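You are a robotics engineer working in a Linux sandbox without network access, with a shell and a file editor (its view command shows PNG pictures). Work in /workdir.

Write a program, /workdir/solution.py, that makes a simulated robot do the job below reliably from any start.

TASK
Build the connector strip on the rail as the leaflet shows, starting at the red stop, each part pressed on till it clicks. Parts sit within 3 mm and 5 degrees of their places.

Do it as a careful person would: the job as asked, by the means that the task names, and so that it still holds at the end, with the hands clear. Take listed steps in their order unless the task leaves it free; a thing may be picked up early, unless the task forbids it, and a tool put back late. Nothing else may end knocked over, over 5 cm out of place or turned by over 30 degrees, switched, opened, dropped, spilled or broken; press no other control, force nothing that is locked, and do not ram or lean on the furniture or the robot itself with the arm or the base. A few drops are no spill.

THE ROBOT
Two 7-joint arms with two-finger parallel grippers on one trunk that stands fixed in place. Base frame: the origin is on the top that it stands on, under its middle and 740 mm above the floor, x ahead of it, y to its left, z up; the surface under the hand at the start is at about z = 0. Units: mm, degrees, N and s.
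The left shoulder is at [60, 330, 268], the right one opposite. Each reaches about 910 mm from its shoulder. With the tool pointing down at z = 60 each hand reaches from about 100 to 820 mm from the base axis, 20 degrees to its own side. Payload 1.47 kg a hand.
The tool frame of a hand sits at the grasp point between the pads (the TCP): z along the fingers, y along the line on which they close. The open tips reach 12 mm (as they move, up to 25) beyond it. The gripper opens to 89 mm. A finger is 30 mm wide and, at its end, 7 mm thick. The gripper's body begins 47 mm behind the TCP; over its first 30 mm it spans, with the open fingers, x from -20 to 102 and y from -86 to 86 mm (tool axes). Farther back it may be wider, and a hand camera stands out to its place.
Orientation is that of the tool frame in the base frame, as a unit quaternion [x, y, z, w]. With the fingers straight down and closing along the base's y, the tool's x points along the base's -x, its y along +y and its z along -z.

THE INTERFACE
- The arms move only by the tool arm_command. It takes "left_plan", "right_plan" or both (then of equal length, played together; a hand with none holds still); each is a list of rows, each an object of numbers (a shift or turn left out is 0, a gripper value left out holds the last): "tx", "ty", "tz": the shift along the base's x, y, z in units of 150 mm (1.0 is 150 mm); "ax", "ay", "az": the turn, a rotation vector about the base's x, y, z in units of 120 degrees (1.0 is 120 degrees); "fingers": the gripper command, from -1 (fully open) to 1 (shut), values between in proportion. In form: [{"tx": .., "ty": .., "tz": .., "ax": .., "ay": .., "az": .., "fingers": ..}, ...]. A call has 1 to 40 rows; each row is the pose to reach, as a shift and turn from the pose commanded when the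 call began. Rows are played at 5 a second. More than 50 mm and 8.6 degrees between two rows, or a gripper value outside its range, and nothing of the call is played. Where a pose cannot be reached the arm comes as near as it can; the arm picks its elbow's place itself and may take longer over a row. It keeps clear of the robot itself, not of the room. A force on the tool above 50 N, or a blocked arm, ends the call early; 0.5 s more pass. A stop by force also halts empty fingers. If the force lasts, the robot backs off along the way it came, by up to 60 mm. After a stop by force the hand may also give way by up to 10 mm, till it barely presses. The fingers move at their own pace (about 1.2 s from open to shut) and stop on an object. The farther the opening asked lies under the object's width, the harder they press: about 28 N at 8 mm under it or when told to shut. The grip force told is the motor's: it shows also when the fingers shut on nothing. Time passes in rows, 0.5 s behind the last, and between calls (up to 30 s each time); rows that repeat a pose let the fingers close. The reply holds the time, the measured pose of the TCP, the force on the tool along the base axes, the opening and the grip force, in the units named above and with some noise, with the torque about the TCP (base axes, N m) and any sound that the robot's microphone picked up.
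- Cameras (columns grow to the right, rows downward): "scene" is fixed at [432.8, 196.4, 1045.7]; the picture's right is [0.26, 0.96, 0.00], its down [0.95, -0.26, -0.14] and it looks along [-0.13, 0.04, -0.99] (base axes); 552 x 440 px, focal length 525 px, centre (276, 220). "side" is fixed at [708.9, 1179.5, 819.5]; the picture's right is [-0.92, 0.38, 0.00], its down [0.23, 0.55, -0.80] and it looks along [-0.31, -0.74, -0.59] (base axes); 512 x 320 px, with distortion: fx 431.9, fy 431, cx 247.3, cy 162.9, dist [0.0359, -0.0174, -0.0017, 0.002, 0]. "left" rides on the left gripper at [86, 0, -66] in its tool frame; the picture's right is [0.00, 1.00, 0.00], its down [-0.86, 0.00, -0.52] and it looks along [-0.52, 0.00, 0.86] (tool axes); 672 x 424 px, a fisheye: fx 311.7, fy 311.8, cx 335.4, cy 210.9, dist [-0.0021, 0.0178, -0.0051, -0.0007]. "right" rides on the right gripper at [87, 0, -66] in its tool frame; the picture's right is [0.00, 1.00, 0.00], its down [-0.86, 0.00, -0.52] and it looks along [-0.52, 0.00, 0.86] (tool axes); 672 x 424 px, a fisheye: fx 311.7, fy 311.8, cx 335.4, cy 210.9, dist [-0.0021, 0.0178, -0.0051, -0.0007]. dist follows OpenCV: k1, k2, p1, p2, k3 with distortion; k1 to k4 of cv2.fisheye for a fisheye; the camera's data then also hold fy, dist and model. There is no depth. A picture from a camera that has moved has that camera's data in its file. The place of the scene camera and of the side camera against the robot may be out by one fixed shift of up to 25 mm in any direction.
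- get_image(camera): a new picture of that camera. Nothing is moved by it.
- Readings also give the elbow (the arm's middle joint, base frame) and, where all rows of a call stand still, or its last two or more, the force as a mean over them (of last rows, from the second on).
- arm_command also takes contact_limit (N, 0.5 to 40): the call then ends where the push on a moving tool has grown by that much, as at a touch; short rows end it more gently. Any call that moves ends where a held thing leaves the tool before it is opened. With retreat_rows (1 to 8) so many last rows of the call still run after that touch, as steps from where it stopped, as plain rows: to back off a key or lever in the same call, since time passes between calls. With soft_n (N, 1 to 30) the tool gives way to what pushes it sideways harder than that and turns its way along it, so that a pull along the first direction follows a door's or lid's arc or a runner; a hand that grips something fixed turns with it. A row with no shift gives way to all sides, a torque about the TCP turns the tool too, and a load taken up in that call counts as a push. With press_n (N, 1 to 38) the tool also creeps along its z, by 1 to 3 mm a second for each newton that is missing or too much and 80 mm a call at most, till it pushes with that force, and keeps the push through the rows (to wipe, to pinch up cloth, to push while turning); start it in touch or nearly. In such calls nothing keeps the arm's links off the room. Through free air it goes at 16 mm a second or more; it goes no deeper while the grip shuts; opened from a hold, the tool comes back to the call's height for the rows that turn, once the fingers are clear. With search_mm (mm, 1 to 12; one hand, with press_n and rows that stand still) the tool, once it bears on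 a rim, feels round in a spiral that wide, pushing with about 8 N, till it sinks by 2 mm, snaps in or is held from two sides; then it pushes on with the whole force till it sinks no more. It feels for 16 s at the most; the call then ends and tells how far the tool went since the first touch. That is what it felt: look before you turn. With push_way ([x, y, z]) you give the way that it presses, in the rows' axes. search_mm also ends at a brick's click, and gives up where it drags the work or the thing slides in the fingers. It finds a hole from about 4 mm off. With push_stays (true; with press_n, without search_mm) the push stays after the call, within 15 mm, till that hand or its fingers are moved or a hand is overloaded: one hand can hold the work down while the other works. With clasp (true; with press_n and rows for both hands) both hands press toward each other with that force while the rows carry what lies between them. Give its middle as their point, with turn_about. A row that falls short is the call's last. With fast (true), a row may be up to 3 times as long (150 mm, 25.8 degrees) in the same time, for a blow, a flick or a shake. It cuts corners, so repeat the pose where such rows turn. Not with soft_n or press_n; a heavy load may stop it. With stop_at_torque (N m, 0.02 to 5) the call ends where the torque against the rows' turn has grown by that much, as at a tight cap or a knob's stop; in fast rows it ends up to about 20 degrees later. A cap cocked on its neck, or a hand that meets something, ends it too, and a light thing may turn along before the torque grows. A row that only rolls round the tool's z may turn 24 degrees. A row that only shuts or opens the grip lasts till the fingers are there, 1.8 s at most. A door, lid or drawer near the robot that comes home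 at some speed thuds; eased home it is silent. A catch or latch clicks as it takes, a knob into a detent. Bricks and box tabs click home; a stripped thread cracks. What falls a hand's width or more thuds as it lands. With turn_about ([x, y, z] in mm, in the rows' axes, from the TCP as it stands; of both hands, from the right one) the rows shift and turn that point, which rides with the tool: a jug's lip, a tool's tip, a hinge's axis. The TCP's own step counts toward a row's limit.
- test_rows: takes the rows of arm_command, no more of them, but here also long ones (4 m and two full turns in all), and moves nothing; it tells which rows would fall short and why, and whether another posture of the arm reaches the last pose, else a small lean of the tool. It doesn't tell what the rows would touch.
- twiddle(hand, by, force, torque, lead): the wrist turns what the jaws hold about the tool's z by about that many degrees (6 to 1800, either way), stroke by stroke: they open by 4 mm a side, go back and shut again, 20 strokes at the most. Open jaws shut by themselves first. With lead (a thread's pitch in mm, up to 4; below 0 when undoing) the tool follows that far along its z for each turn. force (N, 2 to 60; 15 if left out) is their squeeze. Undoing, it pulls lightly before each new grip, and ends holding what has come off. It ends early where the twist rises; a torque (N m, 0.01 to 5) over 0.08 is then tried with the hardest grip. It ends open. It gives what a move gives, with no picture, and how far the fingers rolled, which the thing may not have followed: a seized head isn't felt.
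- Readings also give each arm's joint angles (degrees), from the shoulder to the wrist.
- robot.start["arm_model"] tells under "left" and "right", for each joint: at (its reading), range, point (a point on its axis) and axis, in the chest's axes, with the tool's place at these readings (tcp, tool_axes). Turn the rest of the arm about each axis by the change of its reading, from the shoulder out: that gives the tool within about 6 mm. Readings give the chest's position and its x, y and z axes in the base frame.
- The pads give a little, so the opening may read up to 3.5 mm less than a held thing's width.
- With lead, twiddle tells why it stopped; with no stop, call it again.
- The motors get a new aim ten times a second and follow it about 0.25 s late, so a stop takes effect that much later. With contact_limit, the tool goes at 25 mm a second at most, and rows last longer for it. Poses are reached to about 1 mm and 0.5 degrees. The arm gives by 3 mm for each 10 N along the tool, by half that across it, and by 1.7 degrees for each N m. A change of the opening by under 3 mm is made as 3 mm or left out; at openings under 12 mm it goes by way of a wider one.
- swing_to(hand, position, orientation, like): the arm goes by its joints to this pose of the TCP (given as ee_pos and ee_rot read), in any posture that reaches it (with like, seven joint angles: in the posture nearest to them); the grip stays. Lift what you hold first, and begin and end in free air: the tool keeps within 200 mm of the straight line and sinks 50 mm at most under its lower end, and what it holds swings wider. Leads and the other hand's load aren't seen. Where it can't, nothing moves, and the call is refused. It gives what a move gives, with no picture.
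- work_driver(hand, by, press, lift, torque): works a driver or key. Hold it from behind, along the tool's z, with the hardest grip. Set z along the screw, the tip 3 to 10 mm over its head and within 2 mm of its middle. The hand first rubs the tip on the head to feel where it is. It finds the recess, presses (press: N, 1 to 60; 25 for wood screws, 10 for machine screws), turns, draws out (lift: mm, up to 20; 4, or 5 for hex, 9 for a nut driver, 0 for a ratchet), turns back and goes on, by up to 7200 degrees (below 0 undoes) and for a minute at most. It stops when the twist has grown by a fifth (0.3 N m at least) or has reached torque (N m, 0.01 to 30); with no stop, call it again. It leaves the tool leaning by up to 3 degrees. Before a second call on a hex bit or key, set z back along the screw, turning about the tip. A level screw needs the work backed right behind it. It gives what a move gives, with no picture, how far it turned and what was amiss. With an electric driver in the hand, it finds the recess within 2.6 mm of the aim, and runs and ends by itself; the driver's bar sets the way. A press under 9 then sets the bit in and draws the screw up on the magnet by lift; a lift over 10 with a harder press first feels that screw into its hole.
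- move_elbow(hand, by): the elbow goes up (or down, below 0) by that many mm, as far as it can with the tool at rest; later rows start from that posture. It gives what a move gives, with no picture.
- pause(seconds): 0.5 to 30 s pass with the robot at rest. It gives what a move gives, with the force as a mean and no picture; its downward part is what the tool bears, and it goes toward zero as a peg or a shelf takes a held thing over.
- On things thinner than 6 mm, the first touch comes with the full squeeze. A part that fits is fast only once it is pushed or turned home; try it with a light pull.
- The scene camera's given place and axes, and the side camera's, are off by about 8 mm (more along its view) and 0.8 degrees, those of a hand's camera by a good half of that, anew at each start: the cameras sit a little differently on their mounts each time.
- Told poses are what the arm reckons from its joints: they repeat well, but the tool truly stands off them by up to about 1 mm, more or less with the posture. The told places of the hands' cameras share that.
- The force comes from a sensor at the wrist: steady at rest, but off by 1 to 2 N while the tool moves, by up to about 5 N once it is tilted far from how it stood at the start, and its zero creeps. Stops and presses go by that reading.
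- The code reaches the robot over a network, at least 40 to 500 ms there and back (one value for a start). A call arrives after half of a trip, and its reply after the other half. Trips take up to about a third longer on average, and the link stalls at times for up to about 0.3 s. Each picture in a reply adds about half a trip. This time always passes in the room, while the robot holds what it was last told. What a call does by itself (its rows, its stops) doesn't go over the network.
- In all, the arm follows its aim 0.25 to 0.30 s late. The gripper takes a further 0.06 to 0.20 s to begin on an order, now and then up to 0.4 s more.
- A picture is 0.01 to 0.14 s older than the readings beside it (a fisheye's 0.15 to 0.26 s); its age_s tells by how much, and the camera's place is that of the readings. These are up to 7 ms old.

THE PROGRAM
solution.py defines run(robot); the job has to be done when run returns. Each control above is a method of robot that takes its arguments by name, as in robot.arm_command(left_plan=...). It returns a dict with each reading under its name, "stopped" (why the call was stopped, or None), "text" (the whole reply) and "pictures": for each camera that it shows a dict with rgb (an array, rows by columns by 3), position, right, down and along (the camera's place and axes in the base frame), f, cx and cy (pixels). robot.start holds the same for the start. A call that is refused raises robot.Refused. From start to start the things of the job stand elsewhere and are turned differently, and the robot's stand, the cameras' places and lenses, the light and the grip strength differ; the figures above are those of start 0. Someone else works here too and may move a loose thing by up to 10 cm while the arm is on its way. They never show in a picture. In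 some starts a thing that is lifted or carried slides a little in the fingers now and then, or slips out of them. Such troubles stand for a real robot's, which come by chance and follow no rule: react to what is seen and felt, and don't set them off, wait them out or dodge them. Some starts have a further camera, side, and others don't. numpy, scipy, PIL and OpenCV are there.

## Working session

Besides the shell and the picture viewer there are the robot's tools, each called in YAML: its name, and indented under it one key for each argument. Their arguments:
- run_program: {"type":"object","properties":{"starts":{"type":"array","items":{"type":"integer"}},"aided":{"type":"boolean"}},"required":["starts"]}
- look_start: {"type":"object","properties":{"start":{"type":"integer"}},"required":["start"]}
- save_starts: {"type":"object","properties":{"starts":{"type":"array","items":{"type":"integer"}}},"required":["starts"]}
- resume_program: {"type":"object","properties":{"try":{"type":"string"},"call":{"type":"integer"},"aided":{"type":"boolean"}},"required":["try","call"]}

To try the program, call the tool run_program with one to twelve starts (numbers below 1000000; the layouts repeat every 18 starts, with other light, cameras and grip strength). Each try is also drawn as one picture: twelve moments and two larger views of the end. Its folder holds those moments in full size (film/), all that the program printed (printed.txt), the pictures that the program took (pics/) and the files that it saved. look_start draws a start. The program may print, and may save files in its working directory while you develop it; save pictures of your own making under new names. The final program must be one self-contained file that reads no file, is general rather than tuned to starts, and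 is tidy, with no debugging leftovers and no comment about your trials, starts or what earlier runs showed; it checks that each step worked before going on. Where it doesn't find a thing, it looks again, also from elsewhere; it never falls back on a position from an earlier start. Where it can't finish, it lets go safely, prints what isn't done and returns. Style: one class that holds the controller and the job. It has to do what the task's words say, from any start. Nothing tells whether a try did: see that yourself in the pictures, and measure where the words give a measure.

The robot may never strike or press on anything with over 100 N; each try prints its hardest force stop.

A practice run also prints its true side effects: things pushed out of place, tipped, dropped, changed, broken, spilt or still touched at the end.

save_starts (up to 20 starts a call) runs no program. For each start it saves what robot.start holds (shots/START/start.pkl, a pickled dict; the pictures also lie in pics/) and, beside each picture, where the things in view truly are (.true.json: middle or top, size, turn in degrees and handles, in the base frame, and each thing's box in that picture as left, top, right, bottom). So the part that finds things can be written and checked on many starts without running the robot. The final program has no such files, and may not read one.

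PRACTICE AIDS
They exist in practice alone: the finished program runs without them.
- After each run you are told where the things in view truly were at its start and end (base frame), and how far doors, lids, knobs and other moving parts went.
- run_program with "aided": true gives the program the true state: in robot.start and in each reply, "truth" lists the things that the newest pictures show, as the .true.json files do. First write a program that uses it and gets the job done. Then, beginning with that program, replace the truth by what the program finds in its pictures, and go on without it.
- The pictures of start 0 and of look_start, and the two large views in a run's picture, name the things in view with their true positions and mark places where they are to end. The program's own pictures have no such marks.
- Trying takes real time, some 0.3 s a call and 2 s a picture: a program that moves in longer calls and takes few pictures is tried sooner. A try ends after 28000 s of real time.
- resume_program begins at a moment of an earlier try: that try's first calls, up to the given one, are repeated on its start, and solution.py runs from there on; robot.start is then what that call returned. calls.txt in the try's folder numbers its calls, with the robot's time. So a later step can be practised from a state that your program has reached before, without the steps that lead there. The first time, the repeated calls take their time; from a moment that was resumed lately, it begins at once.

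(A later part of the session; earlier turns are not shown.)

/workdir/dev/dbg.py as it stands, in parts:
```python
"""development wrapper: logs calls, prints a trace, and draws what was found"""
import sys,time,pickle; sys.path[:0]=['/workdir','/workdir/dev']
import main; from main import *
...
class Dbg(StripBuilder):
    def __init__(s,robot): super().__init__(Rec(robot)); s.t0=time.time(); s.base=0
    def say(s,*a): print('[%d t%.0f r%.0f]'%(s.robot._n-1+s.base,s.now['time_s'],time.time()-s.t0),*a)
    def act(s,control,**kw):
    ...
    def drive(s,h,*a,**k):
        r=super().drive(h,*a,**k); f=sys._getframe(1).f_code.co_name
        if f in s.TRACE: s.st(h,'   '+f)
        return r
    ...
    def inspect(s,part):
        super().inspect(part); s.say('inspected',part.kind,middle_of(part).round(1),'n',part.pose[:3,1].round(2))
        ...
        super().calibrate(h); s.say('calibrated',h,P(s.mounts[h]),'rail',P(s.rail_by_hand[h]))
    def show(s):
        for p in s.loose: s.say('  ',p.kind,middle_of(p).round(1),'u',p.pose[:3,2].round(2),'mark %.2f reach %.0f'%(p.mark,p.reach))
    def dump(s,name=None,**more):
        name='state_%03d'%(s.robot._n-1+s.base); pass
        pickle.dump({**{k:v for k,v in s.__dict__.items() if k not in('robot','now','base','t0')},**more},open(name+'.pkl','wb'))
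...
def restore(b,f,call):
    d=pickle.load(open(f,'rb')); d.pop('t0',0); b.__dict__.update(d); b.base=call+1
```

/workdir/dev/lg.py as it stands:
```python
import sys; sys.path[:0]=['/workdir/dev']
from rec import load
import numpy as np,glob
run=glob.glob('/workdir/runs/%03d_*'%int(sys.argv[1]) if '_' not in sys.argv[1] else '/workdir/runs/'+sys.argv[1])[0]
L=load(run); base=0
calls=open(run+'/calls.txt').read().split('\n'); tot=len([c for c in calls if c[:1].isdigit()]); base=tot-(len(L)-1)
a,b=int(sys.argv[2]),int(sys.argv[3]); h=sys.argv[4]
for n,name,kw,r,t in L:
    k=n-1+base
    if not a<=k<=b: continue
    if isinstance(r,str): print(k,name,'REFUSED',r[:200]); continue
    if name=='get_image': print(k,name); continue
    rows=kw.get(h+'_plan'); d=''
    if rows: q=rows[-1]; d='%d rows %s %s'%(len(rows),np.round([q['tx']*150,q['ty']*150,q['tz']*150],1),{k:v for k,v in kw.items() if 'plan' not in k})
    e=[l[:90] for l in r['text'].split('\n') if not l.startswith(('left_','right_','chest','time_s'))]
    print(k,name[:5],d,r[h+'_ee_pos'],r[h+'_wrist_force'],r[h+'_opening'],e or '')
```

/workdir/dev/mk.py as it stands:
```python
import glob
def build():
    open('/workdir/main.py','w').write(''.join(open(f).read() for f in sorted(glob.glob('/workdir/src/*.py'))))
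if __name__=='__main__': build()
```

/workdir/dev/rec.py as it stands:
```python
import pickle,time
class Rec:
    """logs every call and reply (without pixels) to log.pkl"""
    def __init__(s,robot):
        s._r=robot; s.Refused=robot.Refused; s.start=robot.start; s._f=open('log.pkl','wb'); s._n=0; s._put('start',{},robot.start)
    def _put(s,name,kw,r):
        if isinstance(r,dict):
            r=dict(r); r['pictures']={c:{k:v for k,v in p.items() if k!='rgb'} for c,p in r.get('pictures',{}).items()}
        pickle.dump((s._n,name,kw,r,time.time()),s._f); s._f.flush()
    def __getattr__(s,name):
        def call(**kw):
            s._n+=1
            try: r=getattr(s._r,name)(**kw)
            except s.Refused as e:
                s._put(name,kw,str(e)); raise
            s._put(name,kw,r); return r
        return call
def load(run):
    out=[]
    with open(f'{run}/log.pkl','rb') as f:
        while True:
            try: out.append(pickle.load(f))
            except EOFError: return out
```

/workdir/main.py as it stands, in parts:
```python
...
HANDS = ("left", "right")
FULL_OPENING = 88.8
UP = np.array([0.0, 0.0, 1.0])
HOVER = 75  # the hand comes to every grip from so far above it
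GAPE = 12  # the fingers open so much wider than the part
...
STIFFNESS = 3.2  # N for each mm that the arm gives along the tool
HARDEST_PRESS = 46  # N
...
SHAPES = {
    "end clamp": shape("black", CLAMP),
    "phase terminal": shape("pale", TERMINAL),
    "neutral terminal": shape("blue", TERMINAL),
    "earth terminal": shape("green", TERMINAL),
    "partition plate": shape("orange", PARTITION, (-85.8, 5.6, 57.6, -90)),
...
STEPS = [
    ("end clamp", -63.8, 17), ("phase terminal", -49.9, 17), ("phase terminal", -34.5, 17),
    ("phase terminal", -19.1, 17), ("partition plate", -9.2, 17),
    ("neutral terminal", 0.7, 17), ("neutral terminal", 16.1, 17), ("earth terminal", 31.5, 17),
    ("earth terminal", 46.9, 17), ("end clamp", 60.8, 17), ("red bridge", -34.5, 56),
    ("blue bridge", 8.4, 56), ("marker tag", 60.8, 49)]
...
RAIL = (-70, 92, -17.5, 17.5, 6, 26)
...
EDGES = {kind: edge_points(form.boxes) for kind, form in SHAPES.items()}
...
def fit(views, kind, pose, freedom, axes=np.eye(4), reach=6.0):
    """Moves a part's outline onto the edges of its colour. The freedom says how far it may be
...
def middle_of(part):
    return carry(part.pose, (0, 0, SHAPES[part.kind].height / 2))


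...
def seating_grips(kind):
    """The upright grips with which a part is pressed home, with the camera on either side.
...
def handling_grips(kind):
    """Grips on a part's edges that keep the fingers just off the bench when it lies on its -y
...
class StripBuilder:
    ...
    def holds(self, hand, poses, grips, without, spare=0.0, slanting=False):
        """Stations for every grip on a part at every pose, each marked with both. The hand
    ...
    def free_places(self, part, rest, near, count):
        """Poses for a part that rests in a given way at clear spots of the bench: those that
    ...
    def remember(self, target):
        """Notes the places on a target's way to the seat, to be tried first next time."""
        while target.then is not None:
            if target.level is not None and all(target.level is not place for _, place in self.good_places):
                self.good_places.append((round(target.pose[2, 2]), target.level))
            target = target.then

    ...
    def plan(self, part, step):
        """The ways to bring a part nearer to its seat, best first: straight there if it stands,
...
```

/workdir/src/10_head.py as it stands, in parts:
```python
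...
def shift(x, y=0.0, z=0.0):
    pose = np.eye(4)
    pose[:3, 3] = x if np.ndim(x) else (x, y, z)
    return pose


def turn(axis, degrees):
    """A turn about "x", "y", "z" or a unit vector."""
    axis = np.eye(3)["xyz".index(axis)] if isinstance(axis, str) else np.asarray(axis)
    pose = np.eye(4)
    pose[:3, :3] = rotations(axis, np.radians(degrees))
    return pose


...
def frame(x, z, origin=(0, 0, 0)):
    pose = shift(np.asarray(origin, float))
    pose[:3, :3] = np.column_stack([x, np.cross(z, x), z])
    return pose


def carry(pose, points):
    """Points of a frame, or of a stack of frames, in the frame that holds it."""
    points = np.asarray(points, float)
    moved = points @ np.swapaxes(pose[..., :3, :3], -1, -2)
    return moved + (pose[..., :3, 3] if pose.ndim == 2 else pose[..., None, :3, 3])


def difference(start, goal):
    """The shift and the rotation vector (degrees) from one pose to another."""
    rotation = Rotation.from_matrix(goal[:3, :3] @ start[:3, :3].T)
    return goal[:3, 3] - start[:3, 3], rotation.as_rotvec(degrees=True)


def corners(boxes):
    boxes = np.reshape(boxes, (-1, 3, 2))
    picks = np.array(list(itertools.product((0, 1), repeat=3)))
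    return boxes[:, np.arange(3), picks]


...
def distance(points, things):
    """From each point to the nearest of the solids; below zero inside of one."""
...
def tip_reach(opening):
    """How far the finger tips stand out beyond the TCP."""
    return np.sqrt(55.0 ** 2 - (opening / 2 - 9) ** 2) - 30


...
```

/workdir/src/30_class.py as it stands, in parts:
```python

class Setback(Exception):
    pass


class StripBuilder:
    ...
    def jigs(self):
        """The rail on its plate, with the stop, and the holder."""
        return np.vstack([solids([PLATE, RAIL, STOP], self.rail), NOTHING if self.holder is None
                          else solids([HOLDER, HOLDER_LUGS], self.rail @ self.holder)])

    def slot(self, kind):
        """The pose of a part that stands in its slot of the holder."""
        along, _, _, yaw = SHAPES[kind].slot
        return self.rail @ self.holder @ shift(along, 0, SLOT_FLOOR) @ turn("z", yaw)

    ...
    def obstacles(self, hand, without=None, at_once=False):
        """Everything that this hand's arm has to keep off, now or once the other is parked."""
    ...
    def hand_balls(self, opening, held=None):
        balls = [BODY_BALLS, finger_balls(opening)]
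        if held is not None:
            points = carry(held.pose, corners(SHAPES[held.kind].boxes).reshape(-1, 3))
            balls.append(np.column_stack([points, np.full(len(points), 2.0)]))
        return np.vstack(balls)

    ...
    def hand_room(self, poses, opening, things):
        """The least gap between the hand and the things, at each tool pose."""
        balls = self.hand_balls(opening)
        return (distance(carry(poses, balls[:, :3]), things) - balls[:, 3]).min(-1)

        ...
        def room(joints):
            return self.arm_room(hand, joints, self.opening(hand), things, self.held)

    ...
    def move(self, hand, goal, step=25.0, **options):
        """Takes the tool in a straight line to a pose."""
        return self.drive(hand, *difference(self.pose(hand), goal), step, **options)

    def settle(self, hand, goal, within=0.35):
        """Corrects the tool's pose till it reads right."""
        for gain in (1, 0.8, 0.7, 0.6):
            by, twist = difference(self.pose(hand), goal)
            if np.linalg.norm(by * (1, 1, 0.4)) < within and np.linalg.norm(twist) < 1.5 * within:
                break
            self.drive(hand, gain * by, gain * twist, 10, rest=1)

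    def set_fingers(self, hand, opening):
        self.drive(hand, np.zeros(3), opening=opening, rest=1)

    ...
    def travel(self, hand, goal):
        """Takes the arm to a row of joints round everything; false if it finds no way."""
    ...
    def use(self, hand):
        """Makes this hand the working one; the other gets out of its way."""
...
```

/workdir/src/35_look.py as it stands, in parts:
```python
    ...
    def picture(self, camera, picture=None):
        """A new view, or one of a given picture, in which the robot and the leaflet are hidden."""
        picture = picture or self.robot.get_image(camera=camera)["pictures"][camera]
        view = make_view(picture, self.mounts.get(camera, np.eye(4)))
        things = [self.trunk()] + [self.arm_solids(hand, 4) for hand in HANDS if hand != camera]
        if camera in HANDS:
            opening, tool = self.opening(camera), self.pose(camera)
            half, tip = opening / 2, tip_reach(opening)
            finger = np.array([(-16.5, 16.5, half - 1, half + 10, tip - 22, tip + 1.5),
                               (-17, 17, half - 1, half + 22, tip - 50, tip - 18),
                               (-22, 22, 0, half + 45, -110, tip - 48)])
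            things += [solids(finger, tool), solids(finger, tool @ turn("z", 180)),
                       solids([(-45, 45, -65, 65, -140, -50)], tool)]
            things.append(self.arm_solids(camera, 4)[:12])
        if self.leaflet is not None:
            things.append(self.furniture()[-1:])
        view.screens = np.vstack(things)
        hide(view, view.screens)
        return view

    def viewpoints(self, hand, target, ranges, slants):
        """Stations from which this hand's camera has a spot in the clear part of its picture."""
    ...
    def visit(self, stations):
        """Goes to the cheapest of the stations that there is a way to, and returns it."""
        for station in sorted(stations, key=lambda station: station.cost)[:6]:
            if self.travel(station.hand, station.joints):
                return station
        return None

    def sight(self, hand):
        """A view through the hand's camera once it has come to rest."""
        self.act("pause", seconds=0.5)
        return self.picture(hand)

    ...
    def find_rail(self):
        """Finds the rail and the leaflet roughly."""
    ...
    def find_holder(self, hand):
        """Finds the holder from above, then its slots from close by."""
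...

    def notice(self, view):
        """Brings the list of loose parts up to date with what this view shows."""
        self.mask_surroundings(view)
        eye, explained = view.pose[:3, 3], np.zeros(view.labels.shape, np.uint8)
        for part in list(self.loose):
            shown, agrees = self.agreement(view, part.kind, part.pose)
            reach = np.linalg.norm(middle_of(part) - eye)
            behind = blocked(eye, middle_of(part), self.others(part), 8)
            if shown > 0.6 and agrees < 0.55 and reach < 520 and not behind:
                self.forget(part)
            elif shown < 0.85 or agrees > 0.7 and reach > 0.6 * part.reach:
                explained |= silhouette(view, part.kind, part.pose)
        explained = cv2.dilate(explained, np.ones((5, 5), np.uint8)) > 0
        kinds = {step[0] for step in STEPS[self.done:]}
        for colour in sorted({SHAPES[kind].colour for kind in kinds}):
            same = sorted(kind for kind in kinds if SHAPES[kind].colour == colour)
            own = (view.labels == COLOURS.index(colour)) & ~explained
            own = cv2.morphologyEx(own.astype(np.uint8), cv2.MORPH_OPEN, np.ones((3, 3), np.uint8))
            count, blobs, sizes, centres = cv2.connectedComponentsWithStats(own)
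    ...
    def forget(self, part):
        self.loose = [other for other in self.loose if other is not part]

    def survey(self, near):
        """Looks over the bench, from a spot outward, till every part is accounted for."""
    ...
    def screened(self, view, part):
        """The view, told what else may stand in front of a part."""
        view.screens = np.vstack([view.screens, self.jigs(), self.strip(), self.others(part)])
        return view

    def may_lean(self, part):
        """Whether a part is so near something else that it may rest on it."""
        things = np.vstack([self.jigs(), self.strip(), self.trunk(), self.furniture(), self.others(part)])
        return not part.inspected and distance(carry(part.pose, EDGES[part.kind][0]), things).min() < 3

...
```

View /workdir/tmp/a.png

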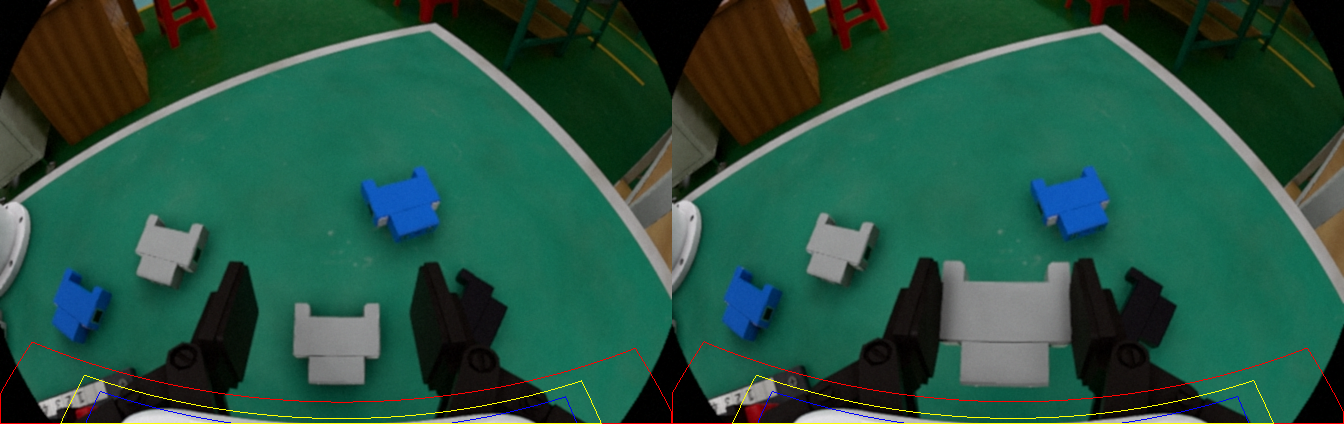

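```bash
cd /workdir && python - <<'E'
def sub(f,old,new,n=1):
    s=open(f).read(); assert s.count(old)>=1,(f,old); open(f,'w').write(s.replace(old,new))
sub('src/35_look.py','(-22, 22, 0, half + 45, -110, tip - 48)','(-22, 22, half - 3, half + 45, -110, tip - 48)')
sub('src/35_look.py','(-45, 45, -65, 65, -140, -50)','(-30, 30, -65, 65, -140, -47)')
sub('src/30_class.py','''class Setback(Exception):
    pass
''','''Setback = RuntimeError  # a step went wrong; the job goes on from a new look
''')
sub('dev/dbg.py','s.robot._n-1+s.base','s.robot._n+s.base')
sub('dev/dbg.py','b.base=call+1','b.base=call')
sub('dev/lg.py','k=n-1+base','k=n+base')
E
cat > dev/ed.py <<'E'
def sub(f,old,new):
    f='/workdir/'+f; s=open(f).read(); assert s.count(old)==1,(f,s.count(old),old); open(f,'w').write(s.replace(old,new))
def cut(f,start,end,new):
    """replace from start up to (not including) end"""
    f='/workdir/'+f; s=open(f).read(); a=s.index(start); b=s.index(end,a+1) if end else len(s); open(f,'w').write(s[:a]+new+s[b:])
E
cat > src/50_handle.py <<'E'

    # Handling

    def measure_loose(self, hand, part):
        """Measures a loose part from where the hand is, and returns the view."""
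        view = self.sight(hand)
        pose, support = fit([self.screened(view, part)], part.kind, part.pose, (5, 5, 0, 0, 0, 8))
        if support < 0.5:
            self.forget(part)
            self.notice(view)
            raise Setback("the part is not where it was")
        part.pose = pose
        return view

    def measure_held(self, hand, view):
        """Follows the held part by how it shows between the fingers; true if it has slid."""
        held, tool = self.held, self.pose(hand)
        for reach in (4, 10):
            pose, support = fit([view], held.kind, tool @ held.seen,
                                (reach, 0.3, reach, 0.5, 2 * reach, 0.5), tool, reach)
            if support > 0.55:
                slide = np.linalg.inv(tool) @ pose @ np.linalg.inv(held.seen)
                spots = carry(held.pose, corners(SHAPES[held.kind].boxes[0])[0])
                if np.linalg.norm(carry(slide, spots) - spots, axis=1).max() < 2.2:
                    return False
                held.seen, held.pose = slide @ held.seen, slide @ held.pose
                return True
        return False

    def is_clear(self, station, goal, things):
        """Whether the open hand keeps off some things on its way down to a pose."""
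        poses = np.array([shift(station.away * share) @ goal for share in (0, 0.1, 0.25, 0.5, 1)])
        return not len(things) or self.hand_room(poses, station.grip.width + GAPE, things).min() > 0

    def pick(self, part, station):
        """Takes up a loose part with the station's grip; false if there is no way to it."""
        hand, grip = station.hand, station.grip
        self.use(hand)
        self.set_fingers(hand, grip.width + GAPE)
        if not self.travel(hand, station.joints):
            return False
        part.pose = station.place
        self.notice(self.measure_loose(hand, part), part)
        if not self.is_clear(station, part.pose @ grip.tool, self.others(part)):
            raise Setback("something lies in the way of the fingers")
        self.move(hand, shift(0.5 * station.away) @ part.pose @ grip.tool)
        self.measure_loose(hand, part)
        goal = part.pose @ grip.tool
        self.settle(hand, shift(0.5 * station.away) @ goal, 0.7)
        if not self.move(hand, goal, 5, rest=1, contact_limit=6):
            part.inspected = False
            raise Setback("the fingers touched something on their way down")
        self.settle(hand, goal, 0.6)
        self.set_fingers(hand, 0)
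        self.forget(part)
        if not -4.5 < self.opening(hand) - grip.width < 2:
            self.set_fingers(hand, max(grip.width, self.opening(hand)) + GAPE)
            raise Setback("the fingers missed the part")
        tool = self.pose(hand)
        pose = shift((goal[:3, 3] - tool[:3, 3]) @ tool[:3, :3] * (1, 0, 1)) @ np.linalg.inv(grip.tool)
        seen, _ = fit([self.sight(hand)], part.kind, tool @ pose, (4, 0.3, 4, 0.5, 8, 0.5), tool, 4)
        self.held = Record(kind=part.kind, width=grip.width, pose=pose, seen=np.linalg.inv(tool) @ seen)
        self.drive(hand, station.away, step=12)
        return True

    def let_go(self, hand):
        """Opens the fingers and lifts them clear."""
        width, self.held = self.held.width, None
        self.set_fingers(hand, width + GAPE)
        self.drive(hand, UP * HOVER, step=15)

    def tips(self, hand):
        """The pose of the held part."""
        return self.pose(hand) @ self.held.pose

    def holding_at(self, place):
        """The tool pose that has the held part at a pose."""
        return place @ np.linalg.inv(self.held.pose)

    def deliveries(self, hand, places, spare):
        """Stations for bringing the part, as it now lies in the fingers, to these poses."""
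        grip = Record(tool=np.linalg.inv(self.held.pose), width=self.held.width, cost=0.0)
        return self.holds(hand, places, [grip], None, spare)

    def deliver(self, station):
        """Carries the held part over its next place, and makes sure that it can go down there."""
        hand, place, spare = station.hand, station.place, station.spare
        stations = [station]
        for _ in range(4):
            station = self.visit(stations)
            if station is None:
                break
            view = self.sight(hand)
            if self.measure_held(hand, view):
                stations = self.deliveries(hand, [place], spare)
                continue
            self.notice(view)
            others, outer = self.others(None), carry(place, EDGES[self.held.kind][0])
            if not self.is_clear(station, self.holding_at(place), others) or (
                    len(others) and distance(outer, others).min() < 0):
                raise Setback("something lies at the part's next place")
            return
        raise Setback("there is no way to the part's next place")

    def set_down(self, hand, place):
        """Lowers the held part till it, or a finger, touches the bench."""
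        self.move(hand, shift(UP * 25) @ self.holding_at(place), 20)
        if not self.move(hand, shift(UP * 4) @ self.holding_at(place), 5, rest=1, contact_limit=6):
            raise Setback("the part touched something on its way down")
        free = self.force(hand)[2]
        for by in (3.5, 1.2, 1.2, 1.2, 1.2):
            self.drive(hand, -UP * by, step=2, rest=1)
            if self.force(hand)[2] > free + 1:
                break

    def put(self, station):
        """Sets the held part down on the bench or lets it drop into the holder."""
        hand, place = station.hand, station.place
        if station.spare:
            self.enter_slot(hand, place, station.spare)
        else:
            self.set_down(hand, place)
        self.loose.append(Record(kind=self.held.kind, pose=place, mark=1.0, reach=150.0, inspected=True))
        self.let_go(hand)

    def enter_slot(self, hand, place, spare):
        """Lowers the held part's pins into their slots, feeling round for them if need be."""
        self.move(hand, shift(UP * 24) @ self.holding_at(place), 15)
        self.measure_held(hand, self.sight(hand))
        rings = [(0, 0)] + [(radius, angle) for radius, count in ((1.2, 6), (2.3, 10))
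                            for angle in np.linspace(0, 360, count, endpoint=False)]
        for radius, angle in rings:
            aim = self.holding_at(place @ turn("z", angle) @ shift(radius) @ turn("z", -angle))
            self.settle(hand, shift(UP * 14.5) @ aim, 0.3)
            free = self.force(hand)[2]
            for _ in range(3):
                height = self.tips(hand)[2, 3] - place[2, 3]
                self.drive(hand, -UP * min(height - spare, 4.5 if height > 13 else 2.5), step=1.5, rest=1)
                if self.force(hand)[2] > free + 4:
                    break
            if self.tips(hand)[2, 3] < place[2, 3] + 8.5:
                return
            self.drive(hand, UP * 5, step=3)
        raise Setback("the pins did not find their slots")

    def enter_rail(self, hand, place):
        """Lowers the held part beside its neighbour till its feet straddle the rail, and
        slides it up to the neighbour."""
        along, across = self.rail[:3, 0], self.rail[:3, 1]
        self.settle(hand, shift(UP * 65 + along * 3.5) @ self.holding_at(place), 0.8)
        if not self.drive(hand, UP * -51, step=5, contact_limit=7):
            raise Setback("the part touched something on its way down")
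        aside, free = 0.0, self.force(hand)
        for _ in range(6):
            self.settle(hand, shift(UP * 12 + along * 3 + across * aside) @ self.holding_at(place), 0.3)
            self.drive(hand, UP * -7.5, step=1.5, rest=2)
            if self.tips(hand)[2, 3] < place[2, 3] + 6.3:
                break
            force, torque = self.force(hand) - free, np.array(self.now[hand + "_torque"]) * 1000
            lever = self.pose(hand)[2, 3] - self.tips(hand)[2, 3]
            aside += 1.1 * np.sign(torque @ along - lever * (force @ across))
            self.drive(hand, UP * 7.5, step=3)
        else:
            raise Setback("the feet did not go over the rail")
        for by in (1.8, 1, 1, 1, 1, 1):
            self.drive(hand, -along * by, step=1, rest=1)
            if (self.force(hand) - free) @ along > 1.2:
                break

    def press(self, hand):
        """Presses down by steps till a click is heard, and eases off; true if there was one."""
        for _ in range(10):
            load = self.force(hand)[2]
            if self.clicked or load > HARDEST_PRESS - 3:
                break
            self.drive(hand, -UP * min(3.0, (HARDEST_PRESS - load) / STIFFNESS), step=1, rest=2)
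        self.drive(hand, UP * max(0.0, self.force(hand)[2] - 2) / STIFFNESS, step=4, rest=2)
        return self.clicked

    def fasten(self, station):
        """Presses the held part home and lets go of it."""
        hand, place = station.hand, self.seat(self.done)
        place = max((place, place @ turn("z", 180)), key=lambda pose: pose[:3, 0] @ station.place[:3, 0])
        self.clicked = False
        if place[2, 3] > RAIL[5]:
            self.enter_slot(hand, place, 5)
        else:
            self.enter_rail(hand, place)
        if not self.press(hand):
            raise Setback("the part did not click")
        self.done += 1
        self.let_go(hand)

    # Recovery

    def back_off(self, hand):
        """Lifts the hand out from between things, by the way that has the most room."""
        pose, opening, things = self.pose(hand), self.opening(hand), self.obstacles(hand, at_once=True)
        if pose[2, 3] > 150 and self.hand_room(pose, opening, things) > 20:
            return
        ways = HOVER * np.array([UP, 0.3 * UP - 0.75 * pose[:3, 2], -pose[:3, 2]])
        rooms = [min(10.0, self.hand_room(np.array([shift(way * share) @ pose for share in (0.3, 0.6, 1)]),
                                          opening, things).min()) for way in ways]
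        self.drive(hand, ways[np.argmax(rooms)], step=10, contact_limit=20)

    def set_aside(self, hand):
        """Lets go of the held part just over a clear spot of the bench, as it hangs."""
        self.measure_held(hand, self.sight(hand))
        part = self.tips(hand)
        balls = self.hand_balls(self.held.width + GAPE, self.held)
        lowest = (carry(self.pose(hand), balls[:, :3])[:, 2] - balls[:, 3]).min()
        rest = shift(-part[0, 3], -part[1, 3], 1 - lowest) @ part
        for count in (40, 200):
            places = [place.pose for place in self.free_places(None, rest, part[:3, 3], count)]
            stations = self.deliveries(hand, places, 0.0)
            for station in stations:
                station.cost += np.linalg.norm(station.place[:2, 3] - part[:2, 3]) / 150
            station = self.visit(stations)
            if station is not None:
                self.set_down(hand, station.place)
                return self.let_go(hand)
        raise Setback("there is no way to put the part down")

    def recover(self):
        """Gets the hand clear and empty, and looks for the parts that are not accounted for."""
        hand = self.working
        self.back_off(hand)
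        if self.held is not None:
            self.set_aside(hand)
        self.set_fingers(hand, FULL_OPENING)
        self.survey(self.pose(hand)[:3, 3] * (1, 1, 0))

    # The job

    def carry_out(self, part, options):
        """Does the best of the planned transfers that the arm has a way to."""
        for option in options[:5]:
            if self.pick(part, option.pick):
                put = option.put
                self.remember(put.target)
                self.deliver(put)
                return self.put(put) if put.target.then else self.fasten(put)
        raise Setback("there is no way to the part")

    def step_of(self, kind):
        """The last step that takes a part of this kind."""
        return max(step for step, (other, _, _) in enumerate(STEPS) if other == kind)

    def clear_tight_spots(self):
        """Moves the parts that the growing strip would shut in."""
        for part in list(self.loose):
            if self.may_lean(part):
                self.inspect(part)
            step = self.step_of(part.kind)
            strip = self.strip(0, step)
            picks = self.picks(part, seating_grips(part.kind) + handling_grips(part.kind))
            free = [pick for pick in picks if self.hand_room(
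                np.array([shift(pick.away * share) @ pick.pose for share in (0, 0.25, 0.5, 1)]),
                pick.grip.width + GAPE, strip).min() > 4]
            if picks and not free:
                self.carry_out(part, self.plan(part, step))

    def advance(self):
        """Brings a part of the next step's kind one transfer nearer to its seat."""
        kind, seat = STEPS[self.done][0], self.seat(self.done)
        parts = sorted((part for part in self.loose if part.kind == kind), key=lambda part: (
            part.reach > 150, np.linalg.norm(middle_of(part) - seat[:3, 3])))
        if not parts:
            raise Setback(f"no {kind} was found")
        for part in parts:
            if self.may_lean(part):
                self.inspect(part)
            options = self.plan(part, self.done)
            if options:
                return self.carry_out(part, options)
        raise Setback(f"the {kind} cannot be reached")

    def prepare(self):
        """Finds the fixtures and the parts."""
        self.find_rail()
        hand = max(HANDS, key=lambda hand: len(self.viewpoints(hand, carry(self.rail, (80, 40, 0)), (240,), (0, 25))))
        self.use(hand)
        views = self.find_holder(hand)
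        kind = "partition plate"
        self.loose.append(Record(kind=kind, pose=self.slot(kind), mark=1.0, reach=100.0, inspected=True))
        for view in views:
            self.notice(view)
        self.survey(self.rail[:3, 3])
E
python - <<'E'
import sys; sys.path.insert(0,'/workdir/dev')
from ed import *
sub('src/35_look.py','''    def notice(self, view):
        """Brings the list of loose parts up to date with what this view shows."""''','''    def notice(self, view, measured=None):
        """Brings the list of loose parts up to date with what this view shows."""''')
sub('src/35_look.py','''            if shown > 0.6 and agrees < 0.55 and reach < 520 and not behind:
                self.forget(part)
            elif shown < 0.85 or agrees > 0.7 and reach > 0.6 * part.reach:''','''            if shown > 0.6 and agrees < 0.55 and reach < 520 and not behind and part is not measured:
                self.forget(part)
            elif shown < 0.85 or agrees > 0.7 and reach > 0.6 * part.reach or part is measured:''')
sub('src/35_look.py','''        view.screens = np.vstack([view.screens, self.jigs(), self.strip(), self.others(part)])
        return view''','''        screens = np.vstack([view.screens, self.jigs(), self.strip(), self.others(part)])
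        return Record(**{**vars(view), "screens": screens})''')
sub('dev/dbg.py','''    def show(s):''','''    def forget(s,p):
        f=sys._getframe(1).f_code.co_name
        if f!='pick': s.say('   forget',f,p.kind,middle_of(p).round())
        super().forget(p)
    def record(s,p):
        old=[q for q in s.loose if q.kind==p.kind and np.linalg.norm(middle_of(q)-middle_of(p))<4]
        if s.surveyed and not old: s.say('   record',p.kind,middle_of(p).round(),'mark %.2f reach %.0f'%(p.mark,p.reach))
        super().record(p)
    def measure_held(s,h,v):
        r=super().measure_held(h,v)
        if r: s.say('   SLID')
        return r
    def loop(s,limit=4,until=13):
        n=0; bad=False
        while s.done<until and n<limit:
            try:
                if bad: s.recover()
                bad=False; s.advance()
            except Setback as e:
                s.say('SETBACK',e); s.dump(); n+=1; bad=True
    def show(s):''')
E
python dev/mk.py; cat > solution.py <<'E'
import sys; sys.path.insert(0,'/workdir/dev')
from dbg import *
def run(robot):
    b=Dbg(robot); restore(b,'/workdir/runs/017_start0/state_166.pkl',167); b.recover(); b.loop(3,5)
E
```

```text
(no output)
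```

resume_program:
  try: "017_start0"
  call: 167
  aided: true

```text
start 0: the program ran to its end; ended at 633 s after 219 calls; force stops 0; side effects: none; picture: runs/018_start0/film.png
truly, at the start (base frame, mm): end clamp middle [547.0, 443.0, 6.0], turned -18.0 degrees; phase terminal middle [315.0, 421.0, 8.0], turned -83.0 degrees; phase terminal middle [124.0, 246.0, 8.0], turned 131.0 degrees; phase terminal middle [417.0, 328.0, 8.0], turned -120.0 degrees; partition plate middle [267.0, 65.0, 34.0], turned -135.0 degrees; neutral terminal middle [248.0, 342.0, 8.0], turned -89.0 degrees; neutral terminal middle [481.0, 515.0, 8.0], turned -56.0 degrees; earth terminal middle [444.0, 235.0, 8.0], turned -60.0 degrees; earth terminal middle [69.0, 109.0, 8.0], turned 131.0 degrees; end clamp middle [386.0, 136.0, 6.0], turned 95.0 degrees; plug-in bridge middle [334.0, 183.0, 4.0], turned 126.0 degrees; plug-in bridge middle [310.0, -3.0, 4.0], turned 170.0 degrees; marker tag middle [82.0, -161.0, 6.0], turned 165.0 degrees; leaflet middle [578.0, 59.0, 133.0], turned -134.0 degrees
truly, at the end (base frame, mm): end clamp middle [547.0, 443.0, 6.0], turned -18.0 degrees; phase terminal middle [443.0, 372.0, 26.0], turned 79.0 degrees; phase terminal middle [304.0, 240.0, 45.0], turned -135.0 degrees; phase terminal middle [314.0, 251.0, 45.0], turned 45.0 degrees; partition plate middle [267.0, 65.0, 34.0], turned -135.0 degrees; neutral terminal middle [248.0, 342.0, 8.0], turned -89.0 degrees; neutral terminal middle [481.0, 515.0, 8.0], turned -56.0 degrees; earth terminal middle [444.0, 235.0, 8.0], turned -60.0 degrees; earth terminal middle [69.0, 109.0, 8.0], turned 131.0 degrees; end clamp middle [324.0, 261.0,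 41.0], turned -135.0 degrees; plug-in bridge middle [334.0, 183.0, 4.0], turned 126.0 degrees; plug-in bridge middle [310.0, -3.0, 4.0], turned 170.0 degrees; marker tag middle [82.0, -161.0, 6.0], turned 165.0 degrees; leaflet middle [578.0, 59.0, 133.0], turned -134.0 degrees
terminal stand left 30>60 [311. 430.   8.] [440. 371.   0.]
   fit022 err [ 0.4 -0.5  1. ] was [-0.4 -0.5  0.4] measure_loose phase terminal d [ 0.9 -0.   0.6] rv [-0.   0.5 -0. ] sup 0.98
   fit023 err [ 0.2 -0.5  1. ] was [ 0.4 -0.5  1. ] measure_loose phase terminal d [-0.2 -0.  -0. ] rv [-0.  -0.1 -0. ] sup 0.95
   fit024 err [ 0.4 -0.7  0.1] was [ 0.4 -0.5  1. ] pick phase terminal d [ 0.  -0.2 -0.9] rv [ 0.1 -0.   0.1] sup 0.95
   fit025 err [-0.4  0.6  0. ] was [-0.2 -0.5 -0.8] measure_held phase terminal d [-0.2  1.   0.8] rv [-0.4  0.   0. ] sup 0.49
   fit026 err [-0.4 -3.3 -0.6] was [-0.2 -0.3 -0.8] measure_held phase terminal d [-0.2 -2.9  0.7] rv [-10.   -0.1   0. ] sup 0.62
[348 t574 r358]    SLID
   fit027 err [-0.5 -3.1 -0. ] was [-0.5 -3.1 -0.4] measure_held phase terminal d [-0.  -0.   0.4] rv [-0.3 -0.   0.1] sup 0.50
   fit028 err [-0.5 -3.1 -0.4] was [-0.5 -3.1 -0.4] measure_held phase terminal d [-0.  -0.   0.1] rv [-0.1 -0.   0.1] sup 0.54
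[356 t587 r374] STEP 3 phase terminal seat left 0>0 [440. 371.  26.] [293. 229.  17.]
   fit029 err [-0.4 -0.  -0.5] was [-0.6  8.3 -0.5] measure_loose phase terminal d [ 0.3 -8.3  0. ] rv [-0.   0.   0.5] sup 0.90
   fit030 err [-0.4 -0.1 -0.5] was [-0.4 -0.  -0.5] measure_loose phase terminal d [ 0.  -0.1  0. ] rv [-0.   0.   0.2] sup 0.85
   fit031 err [-0.6  1.3  1.2] was [-0.7 -0.  -0.5] pick phase terminal d [0.1 1.3 1.6] rv [-2.3 -0.2 -0. ] sup 0.96
[369 t605 r395] arm_command ['stopped in row 6 (left hand): the held thing left the tool; the commanded pose is now the measured one']
[369 t605 r395] SETBACK the part slipped out of the fingers
[374 t614 r404]    record end clamp [546. 443.   6.] mark 0.77 reach 376
[374 t614 r404]    record phase terminal [429. 374.  26.] mark 0.92 reach 335
[374 t614 r404] STEP 3 phase terminal seat left 0>0 [429. 374.  26.] [293. 229.  17.]
   fit032 err [ 0.2  0.4 -0.5] was [ 0.  -0.1 -0.5] measure_loose phase terminal d [ 0.1  0.5 -0. ] rv [-0.   0.   0.7] sup 0.86
[378 t621 r410]    forget notice end clamp [546. 443.   6.]
   fit033 err [ 0.3  0.3 -0.5] was [ 0.2  0.4 -0.5] measure_loose phase terminal d [ 0.2 -0.1  0. ] rv [-0.  -0.   0.3] sup 0.85
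   fit034 err [-0.   1.7  1.4] was [-0.1  0.4 -0.5] pick phase terminal d [0.1 1.4 1.8] rv [-2.9 -0.   0. ] sup 0.96
[386 t633 r423] arm_command ['stopped in row 5 (left hand): the held thing left the tool; the commanded pose is now the measured one']
[386 t633 r423] SETBACK the part slipped out of the fingers
```

```bash
cd /workdir && grep -v "   fit.*measure_loose" runs/018*/printed.txt | cut -c1-190 | head -120
```

```text
[168 t271 r1] arm_command ['stopped in row 1 (left hand): the held thing left the tool; the commanded pose is now the measured one']
[172 t277 r6]    record phase terminal [440. 372.  26.] mark 0.92 reach 344
[172 t277 r8] STEP 1 phase terminal lay left 30>30 [315. 423.   7.] [532. 281.   8.]
[176 t285 r14]    forget notice earth terminal [445. 235.   7.]
   fit002 err [-0.6  0.2 -1.6] was [-0.3 -0.5 -0.9] pick phase terminal d [-0.3  0.7 -0.7] rv [ 0.2  0.  -0. ] sup 0.92
[184 t298 r28] arm_command ['stopped in row 7 (left hand): the held thing left the tool; the commanded pose is now the measured one']
[184 t298 r28] SETBACK the part slipped out of the fingers
[189 t308 r37]    record earth terminal [444. 235.   7.] mark 0.88 reach 457
[189 t308 r37]    record phase terminal [311. 430.   8.] mark 0.95 reach 335
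[189 t308 r37] STEP 1 phase terminal seat left 0>0 [440. 372.  26.] [314. 251.  17.]
   fit005 err [ 0.4  0.2 -0.3] was [ 0.   0.2 -0.5] pick phase terminal d [ 0.4 -0.1  0.2] rv [-0.7 -0.1 -0. ] sup 0.87
   fit006 err [ 0.2 -0.1 -0.3] was [ 0.1 -0.8 -0.2] measure_held phase terminal d [ 0.1  0.7 -0.1] rv [ 0.3  0.  -0.1] sup 0.67
[208 t339 r76]    enter_rail at [-46.4   0.3  30.9] F [-0.5  0.1 -0.1] T [-0.01 -0.08  0.  ]
[212 t345 r84]    enter_rail at [-47.5  -0.   21.2] F [-0.8  0.5  0. ] T [-0.07 -0.11 -0.01]
[213 t346 r86]    enter_rail at [-49.2  -0.1  21.4] F [-0.8  0.9  0. ] T [-0.04  0.03 -0.01]
[214 t347 r88]    enter_rail at [-49.5   0.1  21.3] F [0.9 1.9 0.3] T [ 0.02 -0.13 -0.02]
[215 t349 r91]    press at [-49.8   0.1  19.8] F [0.4 0.1 3.2] T [-0.07 -0.17 -0.03]
[216 t351 r95]    press at [-49.6   0.3  19.6] F [ 4.7 -1.6 11.6] T [-0.16 -0.28  0.02]
[217 t353 r99]    press at [-49.5   0.3  19.8] F [ 5.4 -3.8 18.8] T [-0.28 -0.28  0.  ]
[218 t355 r103] arm_command ['heard: snap']
[218 t355 r103]    press at [-50.1   0.2  18.9] F [  5.5 -12.7  27.6] T [-0.19 -0.08  0.1 ]
[219 t356 r106]    press at [-50.3   0.1  19. ] F [-1.2  3.  -0.6] T [-0.33 -0.16 -0.05]
[221 t361 r114] STEP 2 phase terminal lay right 45>45 [123. 247.   8.] [532. 281.   8.]
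   adjust [-6.2 -4.4 -5.4] rv[-0.  -0.2  0.7] 15 0.31
   adjust [-7.  -4.4 -4.8] rv[0.1 0.  0.3] 18 0.35
[244 t399 r152] calibrated right [-7.  -4.4 -4.8] rv[0.1 0.  0.3] rail [281.  214.5  -0.9] rv[  -0.    -0.  -134.9]
   fit009 err [ 0.2  2.4 -0.6] was [ 0.4 -0.5 -1.1] pick phase terminal d [-0.2  2.9  0.5] rv [-0.5 -0.1  0. ] sup 0.76
   fit010 err [-1.3  1.9 -0.1] was [-0.8  2.2 -0.8] measure_held phase terminal d [-0.5 -0.3  0.7] rv [ 0.1 -0.2  0. ] sup 0.74
[268 t443 r201] STEP 2 phase terminal stand left 60>30 [534. 306.   8.] [530. 336.   0.]
   fit013 err [0.5 2.7 0.3] was [ 0.3 -0.5  0.3] pick phase terminal d [0.2 3.2 0.1] rv [ 1.4 -0.3  0. ] sup 0.89
   fit014 err [0.2 2.9 0.1] was [0.2 3.8 1.3] measure_held phase terminal d [ 0.  -1.  -1.1] rv [-4.4 -0.1  0. ] sup 0.49
   fit015 err [0.1 3.  0.1] was [0.2 3.8 1.4] measure_held phase terminal d [-0.1 -0.9 -1.2] rv [-5.6 -0.   0. ] sup 0.56
[293 t487 r245]    SLID
   fit016 err [0.4 3.7 0.6] was [0.5 2.1 0.3] measure_held phase terminal d [-0.   1.6  0.4] rv [ 0.4 -0.  -0. ] sup 0.50
   fit017 err [0.4 9.6 1.3] was [ 0.5  2.1 -0. ] measure_held phase terminal d [-0.1  7.2  2.4] rv [ 8.8 -0.2 -0.1] sup 0.48
[296 t490 r250]    forget notice end clamp [546. 443.   6.]
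[301 t500 r261] STEP 2 phase terminal seat left 0>0 [530. 336.  26.] [304. 240.  17.]
[305 t505 r267]    record end clamp [546. 443.   6.] mark 0.72 reach 281
   fit020 err [0.1 0.9 0.8] was [ 0.1  0.8 -0.5] pick phase terminal d [0.  0.1 1.3] rv [-1.5  0.1  0.1] sup 0.87
   fit021 err [0.4 0.8 0.3] was [0.2 0.3 0.3] measure_held phase terminal d [0.1 0.5 0. ] rv [-0.2 -0.1  0. ] sup 0.68
[316 t521 r288]    forget notice end clamp [546. 443.   6.]
[318 t527 r296]    enter_rail at [-30.8  -0.3  30.9] F [-0.5  0.6 -0.3] T [-0.09 -0.07 -0.01]
[323 t534 r306]    enter_rail at [-31.5  -0.1  21.4] F [-0.8  0.7  0.2] T [-0.11 -0.12 -0.01]
[324 t535 r309]    enter_rail at [-33.3   0.3  21.2] F [-0.2  0.6 -0.2] T [-0.09 -0.04 -0.01]
[325 t537 r310]    enter_rail at [-34.2  -0.1  21.5] F [1.3 1.3 0.2] T [-0.07 -0.1  -0.05]
[326 t538 r313]    press at [-33.7   0.2  20.5] F [ 1.3 -0.5  5. ] T [-0.21 -0.13 -0.04]
[327 t540 r317]    press at [-33.7   0.4  20.3] F [ 3.2 -4.9 14.6] T [-0.41 -0.21 -0.05]
[328 t542 r320]    press at [-34.3   0.4  20.3] F [ 5.9 -6.1 19.6] T [-0.47 -0.29 -0.01]
[329 t544 r324] arm_command ['heard: snap']
[329 t544 r324]    press at [-34.    0.   19.3] F [  5.  -10.8  26.1] T [-0.33 -0.16 -0.01]
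[330 t546 r327]    press at [-34.1  -0.1  19.2] F [ 1.1 -1.7  6.3] T [-0.21 -0.08  0.  ]
[332 t550 r331] STEP 3 phase terminal stand left 30>60 [311. 430.   8.] [440. 371.   0.]
   fit024 err [ 0.4 -0.7  0.1] was [ 0.4 -0.5  1. ] pick phase terminal d [ 0.  -0.2 -0.9] rv [ 0.1 -0.   0.1] sup 0.95
   fit025 err [-0.4  0.6  0. ] was [-0.2 -0.5 -0.8] measure_held phase terminal d [-0.2  1.   0.8] rv [-0.4  0.   0. ] sup 0.49
   fit026 err [-0.4 -3.3 -0.6] was [-0.2 -0.3 -0.8] measure_held phase terminal d [-0.2 -2.9  0.7] rv [-10.   -0.1   0. ] sup 0.62
[348 t574 r358]    SLID
   fit027 err [-0.5 -3.1 -0. ] was [-0.5 -3.1 -0.4] measure_held phase terminal d [-0.  -0.   0.4] rv [-0.3 -0.   0.1] sup 0.50
   fit028 err [-0.5 -3.1 -0.4] was [-0.5 -3.1 -0.4] measure_held phase terminal d [-0.  -0.   0.1] rv [-0.1 -0.   0.1] sup 0.54
[356 t587 r374] STEP 3 phase terminal seat left 0>0 [440. 371.  26.] [293. 229.  17.]
   fit031 err [-0.6  1.3  1.2] was [-0.7 -0.  -0.5] pick phase terminal d [0.1 1.3 1.6] rv [-2.3 -0.2 -0. ] sup 0.96
[369 t605 r395] arm_command ['stopped in row 6 (left hand): the held thing left the tool; the commanded pose is now the measured one']
[369 t605 r395] SETBACK the part slipped out of the fingers
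[374 t614 r404]    record end clamp [546. 443.   6.] mark 0.77 reach 376
[374 t614 r404]    record phase terminal [429. 374.  26.] mark 0.92 reach 335
[374 t614 r404] STEP 3 phase terminal seat left 0>0 [429. 374.  26.] [293. 229.  17.]
[378 t621 r410]    forget notice end clamp [546. 443.   6.]
   fit034 err [-0.   1.7  1.4] was [-0.1  0.4 -0.5] pick phase terminal d [0.1 1.4 1.8] rv [-2.9 -0.   0. ] sup 0.96
[386 t633 r423] arm_command ['stopped in row 5 (left hand): the held thing left the tool; the commanded pose is now the measured one']
[386 t633 r423] SETBACK the part slipped out of the fingers
```

View /workdir/runs/018_start0/film.png

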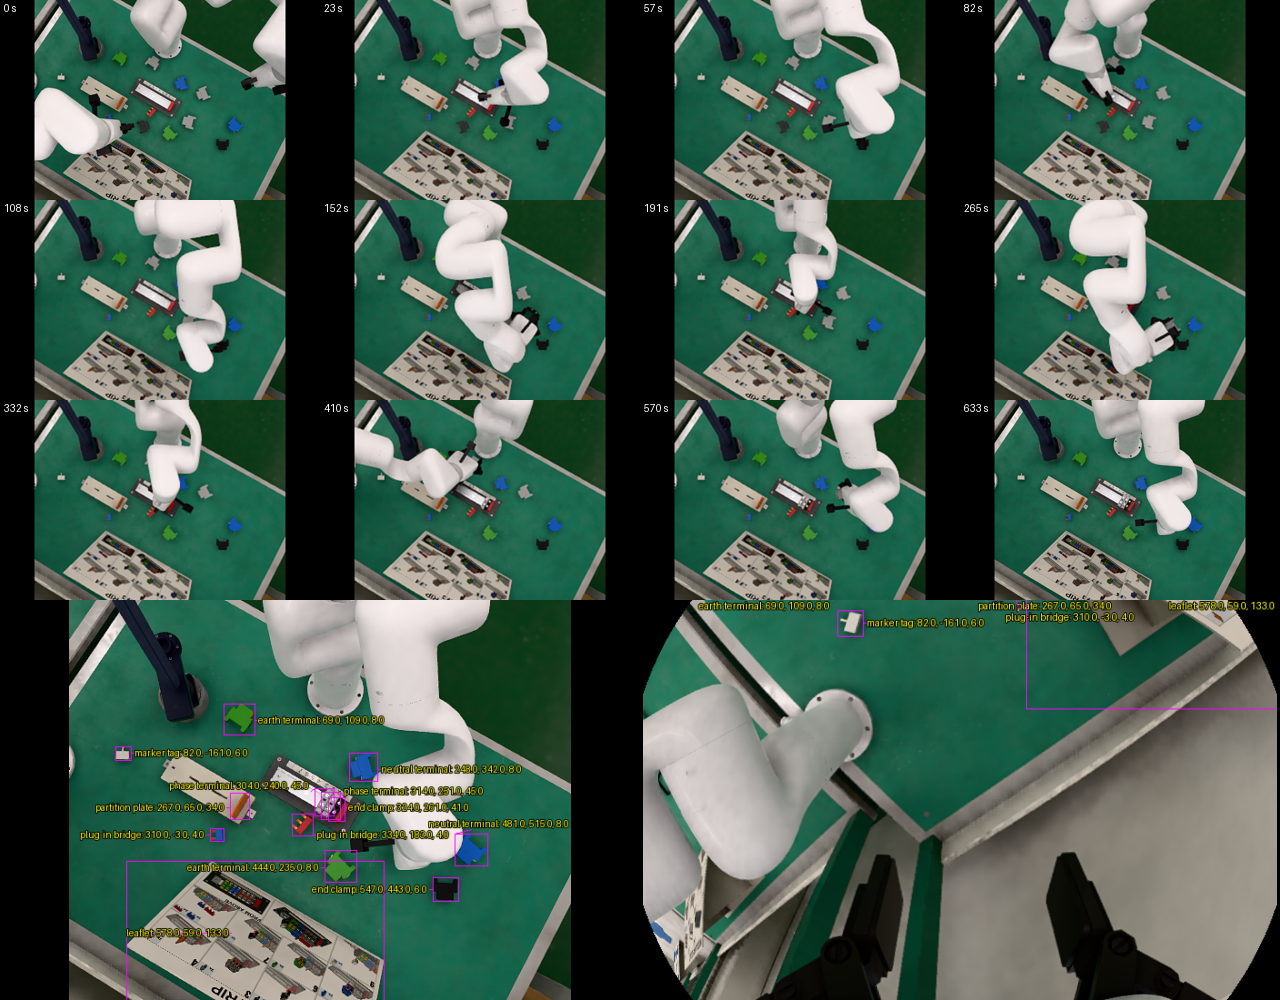

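```bash
cd /workdir && ls runs/018*/*.pkl; tail -2 runs/018*/calls.txt; cat > solution.py <<'E'
import sys; sys.path.insert(0,'/workdir/dev')
from dbg import *
import dbg
def run(robot):
    b=Dbg(robot); restore(b,'/workdir/runs/018_start0/state_386.pkl',386); h='left'
    def truth(near):
        b.sight(h); return min((t for t in dbg.TRUTH if t['name']=='phase terminal'),key=lambda t:np.linalg.norm(np.array(t['centre'])-near))
    b.set_fingers(h,70); b.drive(h,UP*40)
    at=np.array([443,372,26.])
    for trial in range(30):
        t=truth(at); at=np.array(t['centre'])
        if at[2]<20: b.say('toppled',t); break
        P=shift(at[0],at[1],0)@turn('z',t['yaw']+90)
        kind='ABC'[trial%3]
        if kind=='A': G,w=seating_grips('phase terminal')[0].tool,34
        if kind=='B': G,w=frame((1,0,0),-UP,(0,0,6))@shift(0,0,-tip_reach(15)),15
        if kind=='C': G,w=frame((0,1,0),-UP,(0,0,6))@shift(0,0,-tip_reach(54)),54
        goal=min((P@G,P@turn('z',180)@G),key=lambda g:np.linalg.norm(difference(b.pose(h),g)[1])+(0 if trial else 0)) if trial==0 else min((P@G,P@turn('z',180)@G),key=lambda g:np.linalg.norm(difference(first@turn('z',45),g)[1]))
        if trial==0: first=goal
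        b.move(h,shift(UP*75)@goal,opening=w+16,rest=3); b.move(h,goal,10,rest=1,contact_limit=8); b.set_fingers(h,0); o=b.opening(h)
        t0=truth(at); r0=np.array(t0['centre'])-b.pose(h)[:3,3]
        log=[]
        for by in (UP*75,np.array([0,40,0.]),np.array([0,-40,0.])):
            b.drive(h,by,step=12); log.append(b.opening(h))
            if b.opening(h)<5: break
        if b.opening(h)>5:
            t1=truth(at+UP*75); r1=np.array(t1['centre'])-b.pose(h)[:3,3]; log.append(b.opening(h))
            b.say(kind,'held',o,log,'slide',(r1-r0).round(1),'grip',b.now[h+'_gripper_force'])
            if b.opening(h)>5: b.drive(h,-UP*(t1['centre'][2]-26.5),step=8,contact_limit=5)
        else: b.say(kind,'LOST',o,log)
        b.set_fingers(h,w+16); b.move(h,shift(UP*90)@goal)
E
```

```text
runs/018_start0/log.pkl
runs/018_start0/state_172.pkl
runs/018_start0/state_184.pkl
runs/018_start0/state_189.pkl
runs/018_start0/state_221.pkl
runs/018_start0/state_268.pkl
runs/018_start0/state_301.pkl
runs/018_start0/state_332.pkl
runs/018_start0/state_356.pkl
runs/018_start0/state_369.pkl
runs/018_start0/state_374.pkl
runs/018_start0/state_386.pkl
385 631.0 s get_image
386 633.0 s arm_command
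```

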